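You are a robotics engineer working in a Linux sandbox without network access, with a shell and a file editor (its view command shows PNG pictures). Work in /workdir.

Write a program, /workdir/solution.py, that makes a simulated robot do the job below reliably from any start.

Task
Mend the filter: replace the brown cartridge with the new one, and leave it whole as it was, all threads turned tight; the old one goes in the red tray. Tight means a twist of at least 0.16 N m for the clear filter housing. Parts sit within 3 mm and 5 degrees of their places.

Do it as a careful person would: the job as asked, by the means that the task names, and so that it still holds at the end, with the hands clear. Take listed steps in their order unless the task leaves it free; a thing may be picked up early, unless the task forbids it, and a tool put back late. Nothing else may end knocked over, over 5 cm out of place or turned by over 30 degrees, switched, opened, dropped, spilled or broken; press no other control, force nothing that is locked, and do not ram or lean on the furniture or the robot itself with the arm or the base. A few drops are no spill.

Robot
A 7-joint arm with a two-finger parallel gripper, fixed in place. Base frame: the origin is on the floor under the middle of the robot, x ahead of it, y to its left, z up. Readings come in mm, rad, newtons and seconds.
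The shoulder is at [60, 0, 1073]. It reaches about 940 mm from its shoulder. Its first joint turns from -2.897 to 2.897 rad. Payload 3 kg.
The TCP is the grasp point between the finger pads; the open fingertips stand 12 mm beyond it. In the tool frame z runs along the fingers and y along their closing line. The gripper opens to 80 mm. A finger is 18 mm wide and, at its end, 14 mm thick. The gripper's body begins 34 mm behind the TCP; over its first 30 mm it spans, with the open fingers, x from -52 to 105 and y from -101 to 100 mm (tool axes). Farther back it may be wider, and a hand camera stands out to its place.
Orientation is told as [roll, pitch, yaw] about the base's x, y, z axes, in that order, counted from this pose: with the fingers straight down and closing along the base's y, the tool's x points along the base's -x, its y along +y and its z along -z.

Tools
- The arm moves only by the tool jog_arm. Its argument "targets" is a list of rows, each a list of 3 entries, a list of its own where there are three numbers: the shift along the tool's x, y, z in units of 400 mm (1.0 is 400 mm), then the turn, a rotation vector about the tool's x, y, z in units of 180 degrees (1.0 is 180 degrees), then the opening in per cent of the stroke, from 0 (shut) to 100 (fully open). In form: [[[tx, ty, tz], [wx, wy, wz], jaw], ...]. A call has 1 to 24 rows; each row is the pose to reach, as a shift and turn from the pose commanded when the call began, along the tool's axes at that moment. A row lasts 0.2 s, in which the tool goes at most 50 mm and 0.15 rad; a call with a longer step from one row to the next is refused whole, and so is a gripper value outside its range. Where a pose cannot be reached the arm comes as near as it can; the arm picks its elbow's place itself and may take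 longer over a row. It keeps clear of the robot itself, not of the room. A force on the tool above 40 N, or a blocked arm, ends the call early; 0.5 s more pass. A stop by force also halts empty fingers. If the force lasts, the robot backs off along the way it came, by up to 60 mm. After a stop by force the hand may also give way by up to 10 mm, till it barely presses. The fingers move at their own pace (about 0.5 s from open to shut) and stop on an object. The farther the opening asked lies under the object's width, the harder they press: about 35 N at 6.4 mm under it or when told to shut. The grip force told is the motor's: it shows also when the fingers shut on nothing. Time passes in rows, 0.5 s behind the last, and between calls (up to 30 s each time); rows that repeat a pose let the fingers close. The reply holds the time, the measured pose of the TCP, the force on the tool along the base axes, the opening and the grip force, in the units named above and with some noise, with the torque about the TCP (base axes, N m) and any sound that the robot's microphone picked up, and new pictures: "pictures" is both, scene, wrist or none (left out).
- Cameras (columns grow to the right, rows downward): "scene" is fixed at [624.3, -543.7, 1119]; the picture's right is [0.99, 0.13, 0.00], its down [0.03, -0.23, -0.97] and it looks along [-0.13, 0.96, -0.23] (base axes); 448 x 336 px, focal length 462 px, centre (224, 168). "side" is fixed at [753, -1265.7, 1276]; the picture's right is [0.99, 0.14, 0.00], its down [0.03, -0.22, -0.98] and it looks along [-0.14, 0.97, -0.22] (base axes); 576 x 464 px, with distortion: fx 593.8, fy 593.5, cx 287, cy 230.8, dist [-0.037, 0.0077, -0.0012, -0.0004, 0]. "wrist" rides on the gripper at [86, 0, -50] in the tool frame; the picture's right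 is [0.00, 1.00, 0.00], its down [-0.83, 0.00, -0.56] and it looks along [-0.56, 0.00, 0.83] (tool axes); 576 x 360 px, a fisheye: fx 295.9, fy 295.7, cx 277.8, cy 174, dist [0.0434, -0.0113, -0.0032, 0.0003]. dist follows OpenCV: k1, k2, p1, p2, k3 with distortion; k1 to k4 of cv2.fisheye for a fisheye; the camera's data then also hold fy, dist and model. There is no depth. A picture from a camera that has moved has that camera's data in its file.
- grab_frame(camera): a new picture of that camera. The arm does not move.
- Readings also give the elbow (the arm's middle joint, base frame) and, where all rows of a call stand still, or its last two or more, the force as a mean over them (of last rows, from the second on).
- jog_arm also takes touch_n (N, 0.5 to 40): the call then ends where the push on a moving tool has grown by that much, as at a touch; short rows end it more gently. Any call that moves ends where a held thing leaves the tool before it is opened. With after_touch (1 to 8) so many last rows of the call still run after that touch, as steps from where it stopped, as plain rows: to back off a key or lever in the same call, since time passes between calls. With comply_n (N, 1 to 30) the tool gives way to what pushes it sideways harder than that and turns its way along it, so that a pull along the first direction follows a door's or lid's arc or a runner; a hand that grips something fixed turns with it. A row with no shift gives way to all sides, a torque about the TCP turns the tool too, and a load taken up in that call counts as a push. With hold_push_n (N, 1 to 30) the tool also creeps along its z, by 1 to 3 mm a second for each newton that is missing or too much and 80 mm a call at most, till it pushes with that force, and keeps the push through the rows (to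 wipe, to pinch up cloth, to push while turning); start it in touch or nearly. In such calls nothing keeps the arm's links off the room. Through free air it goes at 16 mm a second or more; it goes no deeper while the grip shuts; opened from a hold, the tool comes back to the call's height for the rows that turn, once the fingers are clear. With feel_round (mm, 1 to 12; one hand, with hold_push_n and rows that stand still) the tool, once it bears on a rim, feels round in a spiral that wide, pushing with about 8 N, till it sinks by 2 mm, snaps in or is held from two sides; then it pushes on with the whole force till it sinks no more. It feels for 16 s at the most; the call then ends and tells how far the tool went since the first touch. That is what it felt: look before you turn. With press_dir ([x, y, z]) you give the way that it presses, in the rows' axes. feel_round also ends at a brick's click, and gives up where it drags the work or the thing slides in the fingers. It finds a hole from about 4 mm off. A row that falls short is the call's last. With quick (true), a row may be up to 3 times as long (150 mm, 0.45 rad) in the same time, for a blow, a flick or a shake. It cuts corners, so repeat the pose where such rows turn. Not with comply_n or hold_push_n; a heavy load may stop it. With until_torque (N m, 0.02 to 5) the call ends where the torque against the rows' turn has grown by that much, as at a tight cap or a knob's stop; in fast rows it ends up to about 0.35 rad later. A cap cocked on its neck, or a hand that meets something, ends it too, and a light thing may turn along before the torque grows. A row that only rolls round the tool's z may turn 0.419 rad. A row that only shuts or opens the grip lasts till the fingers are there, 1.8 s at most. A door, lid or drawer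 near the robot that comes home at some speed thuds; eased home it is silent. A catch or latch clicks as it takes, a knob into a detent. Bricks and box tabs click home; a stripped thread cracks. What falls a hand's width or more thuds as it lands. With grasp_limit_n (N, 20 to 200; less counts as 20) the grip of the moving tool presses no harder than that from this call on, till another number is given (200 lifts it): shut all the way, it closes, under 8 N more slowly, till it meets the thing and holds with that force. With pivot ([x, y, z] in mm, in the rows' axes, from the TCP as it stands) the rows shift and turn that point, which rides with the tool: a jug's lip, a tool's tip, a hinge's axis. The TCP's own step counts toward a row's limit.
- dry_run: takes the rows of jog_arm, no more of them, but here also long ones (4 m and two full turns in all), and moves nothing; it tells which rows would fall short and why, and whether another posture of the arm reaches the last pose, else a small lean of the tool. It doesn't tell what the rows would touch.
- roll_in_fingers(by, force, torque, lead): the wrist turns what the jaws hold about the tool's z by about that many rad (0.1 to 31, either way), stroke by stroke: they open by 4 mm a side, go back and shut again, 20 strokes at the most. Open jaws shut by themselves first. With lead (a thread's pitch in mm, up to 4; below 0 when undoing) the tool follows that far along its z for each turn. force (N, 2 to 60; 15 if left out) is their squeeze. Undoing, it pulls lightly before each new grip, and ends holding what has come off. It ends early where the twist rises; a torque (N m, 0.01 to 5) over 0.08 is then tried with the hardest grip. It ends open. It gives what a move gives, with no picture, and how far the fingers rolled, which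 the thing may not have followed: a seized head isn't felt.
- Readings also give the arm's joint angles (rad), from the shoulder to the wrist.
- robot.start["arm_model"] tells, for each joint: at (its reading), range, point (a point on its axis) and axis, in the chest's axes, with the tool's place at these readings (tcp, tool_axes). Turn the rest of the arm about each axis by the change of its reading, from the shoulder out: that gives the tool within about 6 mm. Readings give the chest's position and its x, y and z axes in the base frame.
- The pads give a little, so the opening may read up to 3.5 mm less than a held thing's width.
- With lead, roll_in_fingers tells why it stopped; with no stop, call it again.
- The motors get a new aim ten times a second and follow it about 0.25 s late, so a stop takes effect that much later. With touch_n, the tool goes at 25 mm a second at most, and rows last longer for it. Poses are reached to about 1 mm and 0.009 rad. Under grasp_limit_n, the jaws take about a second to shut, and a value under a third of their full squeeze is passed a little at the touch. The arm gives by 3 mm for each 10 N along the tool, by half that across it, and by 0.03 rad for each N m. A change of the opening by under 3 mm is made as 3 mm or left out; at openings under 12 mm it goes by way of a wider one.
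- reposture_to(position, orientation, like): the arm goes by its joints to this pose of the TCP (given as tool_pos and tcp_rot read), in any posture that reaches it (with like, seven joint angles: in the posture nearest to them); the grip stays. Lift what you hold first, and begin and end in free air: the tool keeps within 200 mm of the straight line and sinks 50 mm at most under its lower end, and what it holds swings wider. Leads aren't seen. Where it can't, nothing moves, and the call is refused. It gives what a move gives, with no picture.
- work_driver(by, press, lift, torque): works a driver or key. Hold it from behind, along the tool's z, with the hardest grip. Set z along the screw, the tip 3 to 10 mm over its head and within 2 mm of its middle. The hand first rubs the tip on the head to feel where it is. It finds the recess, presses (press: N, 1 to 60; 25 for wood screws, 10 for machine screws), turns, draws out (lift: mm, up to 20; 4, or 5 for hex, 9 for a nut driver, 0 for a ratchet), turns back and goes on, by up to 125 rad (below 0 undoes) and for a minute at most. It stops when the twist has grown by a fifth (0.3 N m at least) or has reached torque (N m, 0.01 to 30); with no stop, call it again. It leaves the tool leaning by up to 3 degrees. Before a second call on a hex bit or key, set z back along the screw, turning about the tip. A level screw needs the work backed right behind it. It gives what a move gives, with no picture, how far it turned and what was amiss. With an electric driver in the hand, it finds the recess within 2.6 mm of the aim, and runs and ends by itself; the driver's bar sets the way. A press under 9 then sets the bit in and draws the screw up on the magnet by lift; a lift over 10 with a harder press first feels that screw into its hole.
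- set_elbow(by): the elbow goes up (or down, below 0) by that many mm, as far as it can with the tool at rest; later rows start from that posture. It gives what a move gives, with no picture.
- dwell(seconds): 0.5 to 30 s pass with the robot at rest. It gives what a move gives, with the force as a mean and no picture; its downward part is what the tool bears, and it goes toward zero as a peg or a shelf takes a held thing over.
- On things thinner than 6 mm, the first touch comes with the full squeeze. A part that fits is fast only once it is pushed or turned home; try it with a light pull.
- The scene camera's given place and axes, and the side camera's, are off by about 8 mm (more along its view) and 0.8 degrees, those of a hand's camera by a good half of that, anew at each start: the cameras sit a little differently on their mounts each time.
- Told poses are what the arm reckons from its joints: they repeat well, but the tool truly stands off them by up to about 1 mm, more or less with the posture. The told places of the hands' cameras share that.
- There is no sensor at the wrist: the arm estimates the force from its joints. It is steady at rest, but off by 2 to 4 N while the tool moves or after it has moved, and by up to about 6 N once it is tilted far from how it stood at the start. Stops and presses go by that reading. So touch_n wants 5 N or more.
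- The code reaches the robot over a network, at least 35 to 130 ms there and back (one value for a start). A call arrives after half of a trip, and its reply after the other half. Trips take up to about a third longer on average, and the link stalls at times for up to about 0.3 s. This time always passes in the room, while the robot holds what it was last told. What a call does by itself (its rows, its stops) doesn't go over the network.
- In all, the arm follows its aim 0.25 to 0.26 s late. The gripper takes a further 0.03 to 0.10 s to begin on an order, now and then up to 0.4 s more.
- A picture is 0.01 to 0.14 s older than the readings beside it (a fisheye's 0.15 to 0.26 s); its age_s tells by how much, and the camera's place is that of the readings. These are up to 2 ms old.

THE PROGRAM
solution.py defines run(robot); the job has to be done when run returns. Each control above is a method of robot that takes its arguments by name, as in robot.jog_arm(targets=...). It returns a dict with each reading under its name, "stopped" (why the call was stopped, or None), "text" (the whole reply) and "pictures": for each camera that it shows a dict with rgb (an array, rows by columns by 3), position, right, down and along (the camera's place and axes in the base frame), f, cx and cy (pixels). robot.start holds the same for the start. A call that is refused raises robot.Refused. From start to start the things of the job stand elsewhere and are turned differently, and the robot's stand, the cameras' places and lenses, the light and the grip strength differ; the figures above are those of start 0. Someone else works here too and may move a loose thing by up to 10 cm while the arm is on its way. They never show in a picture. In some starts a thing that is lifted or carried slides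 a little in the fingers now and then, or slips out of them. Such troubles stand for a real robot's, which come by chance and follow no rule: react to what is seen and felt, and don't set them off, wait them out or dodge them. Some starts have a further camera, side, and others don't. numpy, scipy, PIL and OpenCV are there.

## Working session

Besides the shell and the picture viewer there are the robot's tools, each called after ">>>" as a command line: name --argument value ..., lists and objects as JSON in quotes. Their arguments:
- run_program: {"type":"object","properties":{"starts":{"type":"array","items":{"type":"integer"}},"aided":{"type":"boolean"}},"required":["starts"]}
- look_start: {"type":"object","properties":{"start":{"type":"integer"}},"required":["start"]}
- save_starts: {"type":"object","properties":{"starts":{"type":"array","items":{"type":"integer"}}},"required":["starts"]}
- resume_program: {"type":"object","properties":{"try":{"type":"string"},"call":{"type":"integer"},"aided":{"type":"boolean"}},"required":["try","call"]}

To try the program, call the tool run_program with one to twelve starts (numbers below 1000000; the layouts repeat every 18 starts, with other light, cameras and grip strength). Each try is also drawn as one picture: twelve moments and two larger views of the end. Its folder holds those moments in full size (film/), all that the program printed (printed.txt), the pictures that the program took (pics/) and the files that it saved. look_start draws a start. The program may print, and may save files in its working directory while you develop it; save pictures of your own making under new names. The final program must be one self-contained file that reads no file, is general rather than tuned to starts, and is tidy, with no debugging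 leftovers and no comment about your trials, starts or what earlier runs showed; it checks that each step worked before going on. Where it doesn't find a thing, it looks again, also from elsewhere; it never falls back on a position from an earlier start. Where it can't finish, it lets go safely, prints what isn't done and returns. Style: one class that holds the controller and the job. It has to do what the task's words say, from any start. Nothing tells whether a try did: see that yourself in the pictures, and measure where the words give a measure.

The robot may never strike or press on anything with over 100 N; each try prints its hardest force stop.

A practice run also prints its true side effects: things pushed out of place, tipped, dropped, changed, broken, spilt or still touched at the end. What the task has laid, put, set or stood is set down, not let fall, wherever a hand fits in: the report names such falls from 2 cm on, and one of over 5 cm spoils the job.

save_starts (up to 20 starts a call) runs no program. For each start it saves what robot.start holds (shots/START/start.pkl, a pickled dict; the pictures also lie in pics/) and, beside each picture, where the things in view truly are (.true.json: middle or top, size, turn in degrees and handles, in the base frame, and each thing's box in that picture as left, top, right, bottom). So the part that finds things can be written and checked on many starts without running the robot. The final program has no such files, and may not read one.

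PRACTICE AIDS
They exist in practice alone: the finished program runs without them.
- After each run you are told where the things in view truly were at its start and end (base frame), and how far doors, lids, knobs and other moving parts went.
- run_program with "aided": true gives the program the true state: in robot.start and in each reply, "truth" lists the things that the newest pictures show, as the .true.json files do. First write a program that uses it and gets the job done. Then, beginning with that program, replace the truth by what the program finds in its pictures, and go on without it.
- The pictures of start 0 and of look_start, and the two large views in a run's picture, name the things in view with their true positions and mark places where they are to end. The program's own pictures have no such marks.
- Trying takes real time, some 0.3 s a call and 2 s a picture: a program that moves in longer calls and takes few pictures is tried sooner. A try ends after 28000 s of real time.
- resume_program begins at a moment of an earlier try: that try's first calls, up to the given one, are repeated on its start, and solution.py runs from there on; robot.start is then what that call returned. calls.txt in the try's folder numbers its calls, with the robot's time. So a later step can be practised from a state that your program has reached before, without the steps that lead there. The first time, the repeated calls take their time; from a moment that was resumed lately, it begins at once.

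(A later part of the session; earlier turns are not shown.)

```bash
cd /workdir && wc -l src/*.py && cat src/a_head.py && cat dev/build.sh
```

```text
   81 src/a_head.py
  367 src/b_vision.py
  115 src/c_find.py
  155 src/d_plan.py
  788 src/e_robot.py
 1506 total
"""Replaces the cartridge of a tap filter.

Lengths are in mm, angles in rad, places in the base frame. Things are found by matching the outlines of their
known shapes to the pictures. A round thing has a `base` (the middle of its open end) and an `axis` (towards its
closed end); a flat one has its middle as `base` and the direction of its long side as `axis`. A pose of the hand is
[x, y, z, heading, tilt]: the fingers close level, and `tilt` swings them from straight down towards `heading`.
"""
from collections import namedtuple
from contextlib import suppress
from itertools import product
from types import SimpleNamespace

import cv2
import numpy as np
from scipy.optimize import least_squares
from scipy.spatial import ConvexHull
from scipy.spatial.transform import Rotation

UP = np.array([0.0, 0.0, 1.0])
RISE = np.array([0.0, 0.0, 1.0, 0.0, 0.0])

# ---------------------------------------------------------------- the things

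NEW, OLD, HOUSING = "new cartridge", "brown cartridge", "housing"

# A piece of a round thing. Each end is None (no edge to see), JOINT (meets the next piece) or a free rim's bevel.
Piece = namedtuple("Piece", "colour radius low high ends")
# A rectangle with walls of `height` under it, leaning by `lean` about its long side.
Plate = namedtuple("Plate", "colour length width height lean")
JOINT = "joint"


def cartridge_pieces(caps, pleats):
    return (Piece(caps, 20.0, 0.0, 8.5, (0.0, JOINT)),
            Piece(pleats, 19.2, 8.5, 94.0, (None, None)),
            Piece(caps, 20.0, 94.0, 103.0, (JOINT, 3.0)))


def housing_pieces(low):
    return (Piece("black", 29.0, low, low + 13.5, (0.5, JOINT)),
            Piece("clear", 27.5, low + 13.5, low + 120.0, (None, None)),
            Piece("black", 28.9, low + 120.0, low + 139.0, (JOINT, 2.0)))


SEAT = {NEW: 34.0, OLD: 34.0, HOUSING: 22.0}  # how high each part's base sits over the foot's
FOOT_TOP = Piece("grey", 61.7, 20.8, 21.0, (0.0, 0.0))
SHAPES = {
    NEW: cartridge_pieces("blue", "pale"),
    OLD: cartridge_pieces("olive", "brown"),
    HOUSING: housing_pieces(0.0),
    "foot": (FOOT_TOP, Piece("black", 23.4, 21.0, 34.0, (0.0, 1.5)), Piece("grey", 7.0, 34.0, 54.0, (None, None))),
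    "foot's top": (FOOT_TOP,),
    "closed filter": (FOOT_TOP, *housing_pieces(SEAT[HOUSING])),
    "mat": Plate("blue", 560.0, 170.0, 0.0, 0.0),
    "tray": Plate("red", 126.0, 126.0, 30.0, 0.0),
    "leaflet": Plate("white", 420.0, 328.0, 0.0, 0.94),
}
SPOUT = np.linspace([0.0, 58.0, 63.0], [87.0, 70.0, 63.0], 12)  # along its top, in the foot's axes
MAT_THICKNESS, TRAY_DEPTH = 8.0, 26.0
# How far a thing has to sink past what it goes over or into, on the way to its place.
PASSES_OVER = {(NEW, "foot"): 20.0, (HOUSING, "foot"): 106.0, (OLD, "tray"): TRAY_DEPTH}
SNAG = {NEW: 10.0, HOUSING: 1.5}  # a part that bears more than this above its seat may have missed the way in
THREAD, LEAD = 6 * np.pi, 3.0 / (2 * np.pi)  # the housing's thread: its whole turn, and mm for each rad

# ---------------------------------------------------------------- the robot

SHOULDER = np.array([60.0, 0.0, 1073.0])
UPPER_ARM, FOREARM = 326.6, 392.8
STRETCH = 713.0  # how far the wrist may be from the shoulder
LEAST_BEND = -0.3  # of the hand against the forearm, with the elbow up
CAMERA = np.array([86.0, 0.0, -50.0])
HEADINGS = (-1.6, 3.3)  # what the last joint allows, counted from the bearing of the hand
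# A finger, from its tip backwards: tool z, and how far its two faces stand out from the pad.
FINGER = ((12.0, -1.5, 16.0), (-11.0, -1.5, 22.0), (-12.0, 4.0, 23.0), (-26.0, 14.0, 40.0), (-50.0, 14.0, 46.0))
GRIP_DEPTH = {NEW: 20.0, OLD: 20.0, HOUSING: 13.0}  # from the end at which a thing is taken to the TCP
OPENING = {NEW: 64.0, OLD: 64.0, HOUSING: 80.0}
CLEARANCE = 24.0  # kept under and around a load, which may slide in the fingers
TILTS = np.array([0, 0.15, -0.15, 0.3, -0.3, 0.45, -0.45, 0.6, -0.6, 0.7, -0.7, 0.8, -0.8])
STROKE = 4.0  # how far the wrist turns the housing in one grip
HARD_STOP, SEAL_TWIST = 0.5, 0.32  # N m that count as tight, in one reading or kept up; the foot stays put under both
SEEN, SEEN_AGAIN = 0.48, 0.4  # the least likeness that counts as seeing a thing: anywhere, and where it is expected
#!/bin/sh
cd /workdir
cat src/a_head.py src/b_vision.py src/c_find.py src/d_plan.py src/e_robot.py > solution.py
[ "$1" = final ] || cat dev/hook.py >> solution.py
python3 -c "import ast;ast.parse(open('/workdir/solution.py').read())"
```

```bash
cd /workdir && sed -n 1,420p src/e_robot.py
```

```text
# ---------------------------------------------------------------- the robot and its job

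class Setback(Exception):
    """A step did not work out. The job goes on from whatever a new look shows."""


class FilterMender:
    def __init__(self, robot):
        self.robot, self.reading = robot, robot.start
        self.aim = self.measured()  # the best guess at the commanded position and rotation
        self.opening = 80.0
        self.cast, self.mount = (0.0, 0.0), np.zeros(6)
        self.things, self.edges, self.spout = {}, None, None
        self.held = None  # in the tool's axes
        self.ends_unknown = set()
        self.engaged = THREAD  # how far the housing is screwed on
        self.calibrated = self.unsure = self.tight = False
        self.setbacks = 0  # since the last part was handled as meant
        self.chance = np.random.default_rng(0)

    # ------------------------------------------------------------ moving

    def measured(self):
        rotation = Rotation.from_euler("xyz", self.reading["tcp_rot"]).as_matrix() @ np.diag([-1.0, 1.0, -1.0])
        return np.array(self.reading["tool_pos"], float), rotation

    def pose(self):
        position, rotation = self.aim
        rough = bearing(position) - self.reading["joint angles"][6]
        heading = rough + wrapped(heading_of(rotation[:, 1]) - np.pi / 2 - rough)
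        return np.array([*position, heading, np.arctan2(rotation[:, 2] @ flat(heading), -rotation[2, 2])])

    def down(self):
        """The way down, in the tool's axes."""
        return (-self.aim[1][2]).tolist()

    def jog(self, shifts, turns, **options):
        """Runs rows given in mm and rad along the tool's axes. Returns whether the robot stopped them."""
        rows = [[(shift / 400).tolist(), (turn / np.pi).tolist(), self.opening / 0.8] for shift, turn in zip(shifts, turns)]
        self.reading = self.robot.jog_arm(targets=rows, **options)
        stopped = self.reading["stopped"]
        (position, rotation), (aimed_position, aimed_rotation) = self.measured(), self.aim
        lag = aimed_position + aimed_rotation @ shifts[-1] - position
        twist = (Rotation.from_matrix(rotation.T @ aimed_rotation) * Rotation.from_rotvec(turns[-1])).as_rotvec()
        self.aim = position, rotation
        if self.held and not self.grips(self.held.name):
            name, self.held = self.held.name, None
            self.things.pop(name)
            raise Setback(f"the {name} slipped out of the fingers")
        if stopped and (not options or "left the tool" in stopped):
            raise Setback(stopped)
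        if stopped or "hold_push_n" in options:
            return True
        if np.linalg.norm(lag) > 12 or np.linalg.norm(twist) > 0.1:
            raise Setback("the arm fell short of a pose")
        self.aim = (position + 0.6 * np.clip(lag, -1, 1),
                    rotation @ Rotation.from_rotvec(0.6 * np.clip(twist, -0.008, 0.008)).as_matrix())
        return False

    def stay(self, rows, **options):
        self.jog(np.zeros((rows, 3)), np.zeros((rows, 3)), **options)

    def set_opening(self, opening):
        self.opening = opening
        self.stay(3)

    def grips(self, name):
        return -7 < self.reading["grip_width"] - 2 * SHAPES[name][0].radius < 2

    def move(self, *goals, step=None, **options):
        """Goes straight from goal to goal, gently with a load. Returns whether a touch ended it."""
        poses, start = [], self.pose()
        for goal in goals:
            if abs(goal - start).max() > 1e-6:
                poses += [*path(start, goal, step or (12.0 if self.held else 36.0)), goal]
            start = goal
        for first in range(0, len(poses), 22):
            rows, (position, rotation) = within_reach(np.array(poses[first:first + 22])), self.aim
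            turns = Rotation.from_matrix(rotation.T @ rotation_of(rows)).as_rotvec()
            if self.jog((rows[:, :3] - position) @ rotation, turns, **options):
                return True
        return False

    def rise_to(self, height):
        """Eases the fingers open, takes the hand straight up, and bends the elbow again if it has come to be straight."""
        self.set_opening(min(self.reading["grip_width"] + 24, 80.0))
        self.move(self.pose() + max(height - self.pose()[2], 0) * RISE)
        self.opening = 80.0
        if self.reading["joint angles"][3] < 0.6:
            heading = float(bearing(self.pose()))
            self.reading = self.robot.reposture_to(position=(SHOULDER + 480 * flat(heading) + 50 * UP).tolist(),
                                                   orientation=[0, 0, heading], like=[heading, 0, 0, 2.1, 0, 1.1, 0])
            self.aim = self.measured()

    def travel(self, goal):
        """Goes up, across and down to a pose; with a load, no higher than the things on the way call for."""
        start = self.pose()
        way = np.vstack([start, path(start, goal, 12)])
        way[:, 2] = min(start[2], goal[2]) if self.held else max(min(start[2], goal[2]), self.level() + 195)
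        for _ in range(40):
            low = self.clearance(within_reach(way), self.opening, self.held) < (CLEARANCE if self.held else 15)
            if not low.any():
                break
            way[low, 2] += 8
        way[[0, -1], 2] = np.maximum(way[[0, -1], 2], [start[2], goal[2]])
        heights = np.minimum(np.maximum.accumulate(way[:, 2]), np.maximum.accumulate(way[::-1, 2])[::-1])
        corners = [(0, heights[0])]
        for i in np.flatnonzero(np.diff(heights)):
            at = i + (heights[i + 1] < heights[i])
            corners += [(at, heights[i]), (at, heights[i + 1])]
        corners.append((-1, heights[-1]))
        self.move(*[way[i] + (height - way[i, 2]) * RISE for i, height in corners], goal)

    def turn(self, angle, step, pull=0.0, **options):
        """Rolls the hand along the housing's thread, tightening above 0, and `pull` mm higher than the thread leads
        it. Returns how far it got."""
        before = self.pose()[3]
        angles = np.append(np.linspace(0, angle, int(abs(angle) / step) + 2)[1:], angle)[:, None]
        self.jog((LEAD * angles - pull) * UP, angles * UP, **options)
        turned = before - self.pose()[3]
        self.engaged += turned
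        self.centre_foot()
        return turned

    def centre_foot(self):
        """Shut jaws centre the hand on the cap: corrects the foot's place along their line."""
        position, rotation = self.measured()
        line, foot = rotation[:, 1] * (1, 1, 0), self.things["foot"]
        foot.base += line * (line @ (position - foot.base))

    # ------------------------------------------------------------ the room

    def level(self):
        return self.things["mat"].base[2]

    def ground(self, points):
        """The height of what a thing would rest on."""
        heights = self.level() - MAT_THICKNESS * (beyond(self.things["mat"], points) > 0)
        if "tray" in self.things:
            tray = self.things["tray"]
            heights = np.where(beyond(tray, points) < 0, tray.base[2] - TRAY_DEPTH, heights)
        if "foot" in self.things:
            foot = self.things["foot"].base
            on_foot = np.linalg.norm((points - foot)[..., :2], axis=-1) < FOOT_TOP.radius
            heights = np.where(on_foot, foot[2] + FOOT_TOP.high, heights)
        return heights

    def margin(self, points):
        """How far points lie inside the table's edge."""
        return -(points[..., :2] @ self.edges[:, :2].T + self.edges[:, 2]).max(-1)

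    def spots(self, centre, radius, step):
        points = grid(centre, radius, step).reshape(-1, 3)
        points[:, 2] = self.ground(points)
        return points[self.margin(points) > 35]

    def others(self, *names):
        """The things that stand about, besides those named and the one held."""
        skipped = (*names, "mat", self.held and self.held.name)
        return [item for item in self.things.values() if item.name not in skipped]

    def obstacles(self, *names):
        points = [surface_of(item) for item in self.others(*names)]
        if "foot" in self.things and self.spout is not None:
            points += [self.things["foot"].base + self.spout + height * UP for height in (3, -15, -33)]
        return np.concatenate(points) if points else np.array([SHOULDER])

    def clearance(self, poses, opening, held=None, but=()):
        """For each pose, how far the hand and what it holds stay from the ground and from all things `but` those."""
        rotations, obstacles = rotation_of(poses), self.obstacles(*but)
        gaps = [hand_gaps(poses, opening, obstacles)]
        if held:
            local = (obstacles - poses[:, None, :3]) @ rotations
            middles, slants = poses[:, 2] + rotations[:, 2] @ middle_of(held), abs(rotations[:, 2] @ held.axis)
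            sag = half_length(held.shape) * slants + held.shape[0].radius * np.sqrt(np.maximum(1 - slants ** 2, 0))
            gaps += [distance_to(held, local).min(1), middles - sag - self.level()]
        for low, high in hand_boxes(opening):
            corners = np.array([[x, y, high[2]] for x in (low[0], high[0]) for y in (-high[1], high[1])])
            corners = poses[:, None, :3] + corners @ rotations.transpose(0, 2, 1)
            gaps.append(2 * (corners[..., 2] - self.ground(corners)).min(1))
        return np.min(gaps, 0)

    def cost(self, poses, name, absent=None, opening=None):
        """How ill poses serve to take or leave the thing named, were `absent` not there; infinite where they won't do.
        After setbacks, chance has a say, so that the same try isn't made over and over."""
        costs = np.maximum(strain(poses), strain(poses + 80 * RISE))
        possible = np.isfinite(costs)
        if possible.any():
            opening = OPENING[name] if opening is None else opening
            costs[possible] += crowding(self.clearance(poses[possible], opening, but=(name, absent)))
        return costs + max(self.setbacks - 1, 0) * self.chance.random(len(poses))

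    def takeable(self, item):
        return np.isfinite(self.cost(grips_on(item), item.name)).any()

    def seat(self, name):
        """A part as it sits on the foot."""
        undone = (THREAD - np.clip(self.engaged, 0, THREAD)) * LEAD if name == HOUSING else 0.0
        return thing(name, self.things["foot"].base + (SEAT[name] + undone) * UP)

    def seated(self, name):
        if name not in self.things or "foot" not in self.things:
            return False
        item = self.things[name]
        return item.axis[2] > 0.99 and np.linalg.norm(item.base - self.seat(name).base) < 6

    def binned(self):
        if OLD not in self.things or "tray" not in self.things:
            return False
        ends, tray = ends_of(self.things[OLD]), self.things["tray"]
        return beyond(tray, ends).max() < 0 and ends[:, 2].min() < tray.base[2] + 5

    def loose_parts(self, name):
        """The parts, besides the one named, that stand about and have yet to be taken."""
        return [part for part in self.others(name)
                if part.name in SEAT and not (self.seated(part.name) or part.name == OLD and self.binned())]

    # ------------------------------------------------------------ looking

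    def view(self, picture):
        view = view_of(picture, self.cast, self.mount)
        mask_hand(view, *self.measured(), self.reading["grip_width"])
        return view

    def look(self):
        self.stay(1)
        return self.view(self.robot.grab_frame(camera="wrist")["pictures"]["wrist"])

    def viewpoint(self, target, distance, heading, lean):
        """The pose that comes nearest to seeing a point from `distance`, leaning from straight down towards `heading`."""
        twists = HEADINGS[0] + 0.1, HEADINGS[1] - 0.1
        twist = np.clip(wrapped(heading - bearing(target) - np.mean(twists)) + np.mean(twists), *twists)
        pose = poses_of(target, bearing(target) + twist, lean - 0.42)
        pose[:3] -= distance * (np.sin(lean) * flat(pose[3]) - np.cos(lean) * UP) + rotation_of(pose) @ CAMERA
        for _ in range(30):
            pose = within_reach(pose, STRETCH - 30)
            if self.clearance(pose[None], self.opening)[0] > 30:
                break
            pose[2] += 15
        pose[3] = bearing(pose) + np.clip(pose[3] - bearing(pose), *twists)
        return pose

    def look_from(self, pose):
        self.travel(pose)
        return self.look()

    def survey(self, shift=0.0, distance=480.0):
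        """Three views of the table from high up, aimed `shift` along the mat from its middle."""
        mat = self.things["mat"]
        ahead = np.cross(UP, mat.axis)
        ahead *= np.sign(ahead @ (mat.base - SHOULDER))
        targets = {side: mat.base + (shift + 75 * side) * np.cross(UP, ahead) - 30 * ahead for side in (-1, 0, 1)}
        return [self.look_from(self.viewpoint(target, distance, heading_of(ahead) - side / 2, 0.35))
                for side, target in targets.items()]

    def blockers(self, name):
        """What may hide the thing named."""
        items = self.others(name) + ([in_room(self.held, *self.measured())] if self.held else [])
        return [item for item in items if not isinstance(item.shape, Plate)]

    def note(self, item, views, least):
        """Notes the exact pose of a thing if its likeness is high enough. Returns whether it is."""
        if item.score > least:
            (self.things[item.name],), _ = fit([item], [freedom_of(item, 2.0, 0.02)], views, self.blockers(item.name))
        return item.score > least

    def confirm(self, name, views, least=SEEN_AGAIN):
        """Whether the views show a thing where it is expected."""
        item = self.things[name]
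        return self.note(track(item, freedom_of(item, 2.5), views, self.blockers(name)), views, least)

    def locate(self, name, views):
        """Searches the whole table for a thing. Returns whether it is there."""
        blockers, step = self.blockers(name), 10 if name in SEAT else SHAPES[name].width / 13
        found = [search(name, self.spots(self.things["mat"].base, 620, step), views, blockers)]
        if name in SEAT and not (name == NEW and self.seated(OLD) or name == OLD and self.seated(NEW)):
            found.append(track(self.seat(name), freedom_of(self.seat(name), 1.0), views, blockers))
        seen = self.note(max(found, key=lambda item: item.score), views, SEEN)
        if seen and name in (NEW, HOUSING) and not self.seated(name):
            self.ends_unknown.add(name)
        return seen

    def tell_ends(self, name):
        """Looks at one end of a thing, to learn which way round it is."""
        item, options = self.things[name], []
        for sign in (np.sign(item.axis[2]),) if stands(item) else (-1, 1):
            face = middle_of(item) + sign * half_length(item.shape) * item.axis
            heading = bearing(face) if stands(item) else heading_of(-sign * item.axis)
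            for swing in (0.0, -0.5, 0.5):
                pose = self.viewpoint(face, 230, heading + swing, 0.6 if stands(item) else 0.9)
                eye = pose[:3] + rotation_of(pose) @ CAMERA
                hides = any(hidden(face[None], eye, other.shape, other.base, other.axis)[0] for other in self.blockers(name))
                options.append((strain(pose) + 5 * hides - 4 * sign * unit(eye - face) @ item.axis, sign, pose))
        _, sign, pose = min(options, key=lambda option: option[0])
        view = self.look_from(pose)
        if not self.confirm(name, [view]):
            raise Setback(f"the {name} is not where it was")
        item = self.things[name]
        reach = half_length(item.shape) * item.axis
        if shows_opening(item, middle_of(item) + sign * reach, view) == (sign > 0):
            self.things[name] = thing(name, middle_of(item) + reach, -item.axis)
        self.ends_unknown.discard(name)

    def measure_held(self, view):
        """Measures the held thing anew if the view clearly shows that it has slid or swung in the fingers."""
        position, rotation = self.measured()
        item, (x, y, _) = in_room(self.held, position, rotation), rotation.T
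        lever = middle_of(item) - position
        swings = [np.append(np.cross(pivot, lever), np.cross(pivot, item.axis)) for pivot in (y, x)]
        freedom = np.array([[*(-3 * UP), 0, 0, 0], 0.035 * swings[0], 0.012 * swings[1],
                            [*(1.5 * x), 0, 0, 0], [*(0.4 * y), 0, 0, 0]])
        strict, guesses = SimpleNamespace(**{**vars(view), "contrasts": (0.04, 0.6)}), []
        for amounts in product((0, 2.5, 5), (-6, -3, 0, 3, 6)):
            guesses.append(climb(thing(item.name, *moved(item, freedom[:2], amounts)), freedom, [strict], (5, 4, 3, 2.5)))
            guesses[-1].score -= 0.004 * np.abs(amounts).sum()
        best = max(guesses, key=lambda guess: guess.score)
        if best.score > max(0.58, climb(item, 0.25 * freedom, [strict], (3, 2.5)).score + 0.15):
            (best,), _ = fit([best], [freedom], [view])
            self.held = in_tool(best, position, rotation)

    def follow_foot(self, views):
        """Finds the foot again, and takes the parts that sit on it along."""
        if self.confirm("foot", views, SEEN):
            return
        riders, old = [name for name in SEAT if self.seated(name)], self.things.pop("foot")
        top = search("foot's top", self.spots(old.base, 200, 10), views)
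        self.things["foot"] = thing("foot", top.base) if top.score > SEEN_AGAIN else old
        self.things.update({name: self.seat(name) for name in riders})
        self.confirm("foot", views)
        self.spout = spout_of(views, self.things["foot"])

    def find_missing(self):
        """Searches from other sides for the things whose places are still not known."""
        for shift in (220.0, -220.0):
            missing = [name for name in ("tray", HOUSING, NEW, OLD) if name not in self.things]
            views = self.survey(shift, 420.0) if missing else []
            for name in missing:
                self.locate(name, views)

    def review(self):
        """Looks over the whole table and finds every thing anew."""
        self.rise_to(self.level() + 215)
        views = self.survey(30.0 * (self.setbacks % 3))
        self.follow_foot(views)
        for name in ("tray", HOUSING, NEW, OLD):
            covered = name in (NEW, OLD) and self.seated(name) and self.seated(HOUSING)
            if name in self.things and not covered and not self.confirm(name, views, SEEN):
                del self.things[name]
            if name not in self.things:
                self.locate(name, views)
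        self.find_missing()
        self.unsure = False

    def first_views(self):
        """The pictures of the start or, if they have led nowhere, a look around."""
        if not self.setbacks:
            return [self.view(picture) if name == "wrist" else view_of(picture)
                    for name, picture in self.robot.start["pictures"].items()]
        views = []
        self.rise_to(SHOULDER[2] + 80)
        for heading in np.linspace(-1.2, 1.2, 5) + self.chance.uniform(-0.3, 0.3):
            self.move(poses_of(SHOULDER + 430 * flat(heading) + 80 * UP, heading, 0.3))
            views.append(self.look())
        return views

    def get_bearings(self):
        """Finds the mat and the things, and measures the table's height and the wrist camera's mount."""
        self.things = {"mat": locate_mat(self.first_views(), SHOULDER, 1100, np.arange(500, 1000, 25))}
        if not self.things["mat"].score:
            raise Setback("the mat is not to be seen")
        views = self.survey()
        mat = locate_mat(views, self.things["mat"].base, 600, self.level() + np.arange(-140, 141, 14))
        self.cast = cast_of(views[1], mat)
        for view in views:
            view.colours = colour_maps(view.tones, self.cast)
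        mat = climb(mat, freedom_of(mat, 12, 10), views, (16, 12, 8, 6, 5))
        (mat,), _ = fit([mat], [freedom_of(mat, 12, 20)], views, reaches=(14, 10, 7, 5))
        self.things["mat"] = mat
        self.edges = table_edges(views, mat)
        self.locate("leaflet", views)
        closed = search("closed filter", self.spots(mat.base, 400, 10), views)
        if closed.score < SEEN:
            raise Setback("the filter is not to be seen")

        self.note_filter(closed)
        above = poses_of(closed.base + 225 * UP, bearing(closed.base), 0.0)
        views += [self.look_from(above + (0, 0, 0, twist, 0)) for twist in (-1.4, 2.8, 0.7)]
        closed = climb(closed, freedom_of(closed, 4, 5), views[3:], (10, 8, 6))
        (closed,), self.mount = fit([closed], [freedom_of(closed, 8, 10)], views, mount=self.mount,
                                    reaches=(14, 12, 10, 8, 6, 4))
        mat.base[2] = closed.base[2] = self.feel_top(closed) - closed.shape[-1].high
        mat = climb(mat, freedom_of(mat, 12, 0.01), views, (16, 12, 8, 6, 4))
        (closed, mat), self.mount = fit([closed, mat], [freedom_of(closed, 4, 0.01), freedom_of(mat, 8, 0.01)], views,
                                        mount=self.mount, reaches=(10, 8, 6, 4, 3, 2))
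        self.things = {"mat": mat}
        self.note_filter(closed)
        self.spout = spout_of(views, self.things["foot"])
        for name in ("leaflet", "tray", NEW):
            self.locate(name, views[:3])
        self.calibrated, self.unsure, self.setbacks = True, False, 0
        self.find_missing()

    def note_filter(self, closed):
        self.things["foot"] = thing("foot", closed.base)
        self.things.update({name: self.seat(name) for name in (OLD, HOUSING)})

    def feel_top(self, item):
        """The height of a thing's top, by a light touch with the fingertips."""
        above = poses_of(item.base + (item.shape[-1].high + FINGER[0][0] + 25) * UP, self.pose()[3], 0.0)
        self.move(above)
        self.set_opening(20.0)
        if not self.move(above - 50 * RISE, step=2.5, touch_n=6):
            raise Setback("the housing's top is not where it was seen")
        height = self.measured()[0][2] - FINGER[0][0]
        self.move(above)
        self.set_opening(80.0)
        return height
```

```bash
cd /workdir && sed -n 420,800p src/e_robot.py
```

```text
    # ------------------------------------------------------------ taking and leaving

    def free_places(self, name, axes, count=40):
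        """The best places for a thing to rest with its axis along one of `axes`: near by, on even ground, well clear
        of the other things, of the hand's way to them and of the table's edge. Each carries its drawback as `score`."""
        item, obstacles, places = self.things[name], self.obstacles(name), []
        half, radius = half_length(item.shape), item.shape[0].radius
        for spot in self.spots(self.things["mat"].base, 390, 20):
            for axis in axes:
                upright = abs(axis[2]) > 0.5
                place = thing(name, spot + (half if upright else radius) * UP - half * axis, axis)
                even = spot[2] <= self.level() and abs(beyond(self.things["mat"], spot)) > (radius if upright else half) + 12
                room, margin = distance_to(place, obstacles).min(), self.margin(spot)
                if even and room > 25 and margin > 70:
                    place.score = (np.linalg.norm((spot - item.base)[:2]) / 150 + 3 * ramp(room, 90, 25) ** 2
                                   + 4 * ramp(margin, 230, 70) ** 2 + (spot[2] < self.level()) / 2 + 3 * ramp(np.linalg.norm(spot - SHOULDER), 800, 900))
                    places.append(place)
        places = best_of(places, count + 120)
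        for part in self.loose_parts(name):
            grips = grips_on(part)
            costs = self.cost(grips, part.name, name)
            grips, costs = grips[np.isfinite(costs)], costs[np.isfinite(costs)]
            for place in places:
                if len(grips):
                    place.score += 1.5 * min(costs + crowding(hand_gaps(grips, OPENING[part.name], surface_of(place))))
                else:
                    place.score += 6 * ramp(distance_to(place, middle_of(part)), 260, 100)
        return best_of(places, count)

    def best_placing(self, held, goals, heading):
        """Cost, pose and goal of the best way to leave a held thing at one of the goals."""
        best = np.inf, None, None
        for goal in goals:
            if goal.score < best[0]:
                poses = placings(held, goal, headings_for(goal))
                costs = goal.score + self.cost(poses, held.name) + 0.1 * abs(poses[:, 3] - heading)
                if costs.min() < best[0]:
                    best = costs.min(), poses[costs.argmin()], goal
        return best

    def best_grip(self, name, goals):
        """The best pose to take a thing in, so that it can be left at one of the goals; None if there is none."""
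        item = self.things[name]
        grips = grips_on(item)
        levers = np.linalg.norm((grips[:, :3] - middle_of(item))[:, :2], axis=1)
        costs, best, tried = self.cost(grips, name) + levers / 80, (np.inf, None), set()
        for row in np.argsort(costs):
            held = in_tool(item, grips[row, :3], rotation_of(grips[row]))
            way = (*held.axis.round(1), levers[row] > 25)
            if costs[row] < best[0] and way not in tried:
                tried.add(way)
                total = costs[row] + self.best_placing(held, goals, grips[row, 3])[0]
                best = (total, grips[row]) if total < best[0] else best
        return best[1]

    def approach(self, name, planned):
        """Brings the open fingers around a thing, looking on the way that it is still there. The planned grip follows
        what the looks show."""
        self.opening, before = OPENING[name], self.things[name]
        height = (planned[:3] - before.base) @ before.axis
        self.travel(planned + 55 * RISE)
        for _ in range(2 if stands(before) else 1):
            if not self.confirm(name, [self.look()]) or np.linalg.norm(self.things[name].base - before.base) > 12:
                raise Setback(f"the {name} is not where it was")
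            now = self.things[name]
            grip = planned + (*(now.base - before.base + height * (now.axis - before.axis)), 0, 0)
            if self.pose()[2] > grip[2] + 10:
                self.move(grip + 40 * RISE)
            if self.move(grip, step=5, touch_n=9) and self.pose()[2] > grip[2] + 5:
                raise Setback(f"the hand met something on its way to the {name}")

    def close_on(self, name):
        self.set_opening(0.0)
        if not self.grips(name):
            raise Setback(f"the fingers missed the {name}")
        self.held = in_tool(self.things[name], *self.measured())

    def let_go(self):
        self.things[self.held.name] = in_room(self.held, *self.measured())
        opening, self.held = OPENING[self.held.name], None
        self.set_opening(opening)

    def lower(self, goal):
        """Lowers the held thing till it bears on something. Returns how far above its goal it then is."""
        pose = self.pose()
        pose[2] -= in_room(self.held, *self.measured()).base[2] - goal.base[2]
        touched = self.pose()[2] > pose[2] + 10 and self.move(pose + 8 * RISE, step=4, touch_n=7)
        if not (touched or self.move(pose - 24 * RISE, step=1.5, touch_n=6)):
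            raise Setback(f"nothing bears the {goal.name} where it should rest")
        return self.measured()[0][2] - pose[2]

    def set_down(self, goal, on_foot):
        """Sets the held thing down and lets go. Where it bears too early on the foot, it feels round for its way."""
        before, height = np.inf, self.lower(goal)
        while on_foot and SNAG[goal.name] < height < before - 1:
            self.stay(2, hold_push_n=8, feel_round=5, press_dir=self.down())
            before, height = height, self.lower(goal)
        if height > 12:
            raise Setback(f"the {goal.name} does not go down into its place")
        self.let_go()
        self.things[goal.name] = thing(goal.name, goal.base, goal.axis)

    def carry(self, goals, support=None):
        """Brings the held thing to the best of the goals, sets it down there and checks how it stands. `support`
        names the thing that the goals lie on, if that is loose."""
        name = self.held.name
        _, pose, goal = self.best_placing(self.held, goals, self.pose()[3])
        if pose is None:
            raise Setback(f"there is no way to set the {name} down")
        hover = (CLEARANCE + 2 + PASSES_OVER.get((name, support), 0.0)) * RISE
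        view = self.look_from(pose + hover)
        self.measure_held(view)
        if support:
            before = self.things[support].base
            if not self.confirm(support, [view]):
                raise Setback(f"the {support} is not where it was")
            goal = thing(name, goal.base + self.things[support].base - before, goal.axis)
        self.move(placings(self.held, goal, pose[3]) + hover)
        self.set_down(goal, support == "foot")
        self.move(self.pose() + 55 * RISE, step=25)
        if not self.confirm(name, [self.look()]):
            raise Setback(f"the {name} did not stay as it was set down")

    def bring(self, name, goals, support=None):
        """Takes a thing to one of the goals. Returns False if no single grip can do that."""
        grip = self.best_grip(name, goals)
        if grip is None:
            return False
        self.approach(name, grip)
        self.close_on(name)
        self.carry(goals, support)
        self.setbacks = 0
        return True

    def stand_up(self, name):
        """Stands a thing on its open end; where one grip can't, lays it down first so that the next can."""
        if self.bring(name, self.free_places(name, [UP])):
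            return
        places = self.free_places(name, flat(bearing(self.things[name].base) + np.pi + np.array([-0.8, 0, 0.8])), 150)
        for place in places:
            headings = headings_for(place)
            place.score += self.cost(grip_on(place, headings, -0.7 * flat(headings) @ place.axis), name).min()
        if not (self.bring(name, best_of(places, 25)) or self.shove(name) or self.make_room(name)):
            raise Setback(f"the {name} lies where the hand can't take it")

    def best_stroke(self, item, step):
        """As much of `step` as one stroke can shift a lying thing by, without leaving an end of it half way up the mat's
        edge, with that stroke's first pose and run; None if there is no such stroke."""
        for part in np.outer((1.0, 1.2, 0.8, 0.6, 0.4, 0.25), step):
            outside = beyond(self.things["mat"], ends_of(item) + part)
            perched = (outside > -5) & (outside < 0.8 * item.shape[0].radius + 1)
            if abs(unit(step) @ item.axis) > 0.5 or not perched.any():
                starts, run = strokes_on(item, part)
                costs = self.cost(starts, item.name, opening=0.0) + self.cost(starts + run, item.name, opening=0.0)
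                if np.isfinite(costs).any():
                    return part, starts[costs.argmin()], run
        return None

    def shifted(self, item, step):
        """A lying thing after a level step; None if it would run into something, or fall from what it lies on."""
        there, radius = thing(item.name, item.base + step, item.axis), item.shape[0].radius
        middle, dragged = middle_of(there), abs(unit(step) @ item.axis) > 0.5
        front = middle + np.sign(step @ item.axis) * half_length(item.shape) * item.axis
        stubs = dragged and self.ground(front) > max(self.ground(front - step), front[2] - radius + 4)
        falls = self.ground(middle) < self.ground(middle - step) or self.margin(middle) < 50
        there.base[2] += max(self.ground(middle) + radius - middle[2], 0)
        return None if stubs or falls or distance_to(there, self.obstacles(item.name)).min() < -5 else there

    def way_out(self, item):
        """The first step of the shortest way by which a lying thing can be rolled and dragged to where the hand can take
        it; None if there is no way."""
        across = unit(np.cross(UP, item.axis))
        steps = 1.8 * item.shape[0].radius * np.array([across, np.cross(across, UP)])
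        reached, queue = {(0, 0)}, [(np.zeros(2), item, None)]
        for cell, here, first in queue:
            for move in self.chance.permutation([(1, 0), (-1, 0), (0, 1), (0, -1)]):
                step, onward = move @ steps, cell + move
                there = tuple(onward) not in reached and np.hypot(*onward) < 7 and self.shifted(here, step)
                if there and self.best_stroke(here, step):
                    reached.add(tuple(onward))
                    queue.append((onward, there, step if first is None else first))
                    if self.takeable(there):
                        return queue[-1][2]
        return None

    def shove(self, name):
        """Takes a lying thing one step on its way out, by a stroke of the shut fingertips over its top. Returns False if
        that can't be done."""
        item = self.things[name]
        step = None if stands(item) else self.way_out(item)
        if step is None:
            return False
        step, start, run = self.best_stroke(item, step)
        self.opening = 0.0
        self.travel(start + 10 * RISE)
        if self.move(start - 18 * RISE, step=1.5, touch_n=6):
            for _ in range(4):
                self.move(self.pose() + (run - run[2] * RISE) / 4, step=1.5, hold_push_n=7, press_dir=self.down())
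            self.move(self.pose() + 6 * RISE, step=0.6)
        self.move(self.pose() + 40 * RISE)
        self.things[name] = thing(name, item.base + step, item.axis)
        self.review()
        if (middle_of(self.things.get(name, item)) - middle_of(item)) @ unit(step) < 4:
            raise Setback(f"the {name} did not follow the fingertips")
        return True

    def make_room(self, name):
        """Moves a loose part out of the hand's way to the one named. Returns False if there is none to move."""
        near = [part for part in self.loose_parts(name) if distance_to(part, middle_of(self.things[name])) < 200]
        return any(self.bring(part.name, self.free_places(part.name, [part.axis])) for part in near)

    def free_hand(self):
        """Sets the held thing down: at a free place nearby, or else right where it is. It is then looked for anew."""
        name = self.held.name
        self.things[name] = in_room(self.held, *self.measured())
        if not (name == HOUSING and self.seated(name)):
            with suppress(Setback, self.robot.Refused):
                self.carry(self.free_places(name, [UP, -UP, *flat(self.pose()[3] + np.array([0, np.pi]))], 100))
        if self.held:
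            pose = self.pose()
            self.move(pose - (pose[2] - self.level()) * RISE, step=3, touch_n=6)
            self.let_go()
        self.things.pop(name, None)

    # ------------------------------------------------------------ the thread

    def grip_cap(self, twist):
        """Grips the cap of the housing on the foot, with the wrist at `twist`."""
        self.things[HOUSING] = self.seat(HOUSING)
        grip = grip_on(self.things[HOUSING], bearing(self.things["foot"].base) + twist, 0.0)
        if np.linalg.norm(grip[:3] - self.pose()[:3]) > 6:
            self.approach(HOUSING, grip)
        else:
            angles = np.linspace(0, self.pose()[3] - grip[3], 12)[1:, None]
            self.jog(0 * angles * UP, angles * UP)
        self.move(grip)
        self.close_on(HOUSING)
        self.centre_foot()

    def comes_off(self):
        """Pulls lightly on the gripped housing. Returns whether it comes free of the thread."""
        free = self.pose() + 15 * RISE
        for _ in range(3):
            height = self.pose()[2]
            if not self.move(free, step=1.5, touch_n=7):
                self.engaged = 0.0
                return True
            if self.pose()[2] < height + 2:
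                break
        return False

    def take_housing_off(self):
        """Unscrews the housing and stands it aside. It is turned back only while the thread holds it, and with a light
        pull once it is slack, because at the thread's very start it would take the foot along."""
        places = self.free_places(HOUSING, [UP])
        self.grip_cap(-1.0)
        for strokes in range(10):
            if self.comes_off():
                self.carry(places)
                self.setbacks = 0
                return
            if strokes:
                self.let_go()
                self.grip_cap(-1.0)
            self.turn(-STROKE, 0.3, pull=1.5 * (self.engaged < THREAD - 1))
        self.let_go()
        raise Setback("the housing does not come off")

    def tighten(self, twists):
        """One stroke: a free run as far as the thread is known to be slack, then small steps that add their twists to
        the list. Returns whether the housing is tight."""
        free_run = min(STROKE, THREAD - 0.8 - self.engaged)
        turned = self.turn(free_run, 0.2, until_torque=0.4) if free_run > 0.1 else 0.0
        for _ in range(int((STROKE - turned) / 0.03) if turned < STROKE - 0.1 else 0):
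            self.turn(0.03, 0.04)
            twists.append(self.reading["ft_torque"][2])
            if twists[-1] > HARD_STOP or np.mean(twists[-8:]) > SEAL_TWIST:
                return True
        return False

    def screw_housing_on(self):
        """Turns the housing tight. Checks that the thread takes, and that the housing ends all the way down."""
        twists, firm = [0.0] * 8, False
        while not firm and self.engaged < THREAD + STROKE:
            self.grip_cap(3.0)
            firm = self.tighten(twists)
            if self.engaged < 1.5 * STROKE and self.comes_off():
                self.set_down(self.seat(HOUSING), True)
                raise Setback("the thread did not take")
            self.let_go()
        self.move(self.pose() + 45 * RISE, step=25)
        closed = thing("closed filter", self.things["foot"].base)
        self.tight = firm and self.feel_top(closed) < closed.base[2] + closed.shape[-1].high + 2
        if not self.tight:
            self.take_housing_off()
            raise Setback("the housing did not go down tight")
        self.unsure = True

    # ------------------------------------------------------------ the job

    def bin_old(self):
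        tray, (half, radius) = self.things["tray"], (half_length(SHAPES[OLD]), SHAPES[OLD][0].radius)
        floor = tray.base - TRAY_DEPTH * UP
        goals = [thing(OLD, floor), thing(OLD, floor + 2 * half * UP, -UP)]
        goals += [thing(OLD, floor + radius * UP - half * axis, axis, 0.5)
                  for axis in flat(heading_of(tray.axis) + np.pi / 4 + np.arange(4) * np.pi / 2)]
        if not self.bring(OLD, goals, "tray"):
            self.stand_up(OLD)

    def fit_part(self, name):
        if self.things[name].axis[2] < 0.97 or not self.bring(name, [self.seat(name)], "foot"):
            self.stand_up(name)

    def next_step(self):
        """Does what comes next. Returns False when nothing more can be done."""
        found = set(self.things)
        if self.held:
            self.free_hand()
        elif not self.calibrated:
            self.get_bearings()
        elif self.unsure:
            self.review()
        elif self.ends_unknown & found:
            self.tell_ends(min(self.ends_unknown & found))
        elif self.seated(OLD) and NEW in found and self.things[NEW].axis[2] < 0.97 and self.takeable(self.things[NEW]):
            self.stand_up(NEW)
        elif self.seated(HOUSING) and not self.seated(NEW):
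            if not {NEW, "tray"} <= found:
                return False
            self.take_housing_off()
        elif {OLD, "tray"} <= found and not self.binned():
            self.bin_old()
        elif NEW in found and not self.seated(NEW) and not self.seated(OLD):
            self.fit_part(NEW)
        elif HOUSING in found and self.seated(NEW) and not self.seated(HOUSING):
            self.fit_part(HOUSING)
        elif self.seated(HOUSING) and not self.tight:
            self.screw_housing_on()
        else:
            return False
        return True

    def withdraw(self):
        """Lets go safely and takes the hand clear of the things."""
        try:
            if self.held:
                self.free_hand()
            self.rise_to(SHOULDER[2])
        except (Setback, self.robot.Refused) as setback:
            print(f"The hand could not be taken clear: {setback}.")

    def mend(self):
        for _ in range(120):
            try:
                if self.setbacks > 8 or not self.next_step():
                    break
            except (Setback, self.robot.Refused) as setback:
                print(f"Setback: {setback}.")
                self.setbacks, self.unsure = self.setbacks + 1, True
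        self.withdraw()
        results = {"put the brown cartridge in the tray": self.binned(), "fit the new cartridge": self.seated(NEW),
                   "screw the housing on tight": self.tight and self.seated(HOUSING)}
        undone = [part for part, done in results.items() if not done]
        print(f"Not done: {'; '.join(undone)}." if undone else "The filter is mended.")


def run(robot):
    FilterMender(robot).mend()
```

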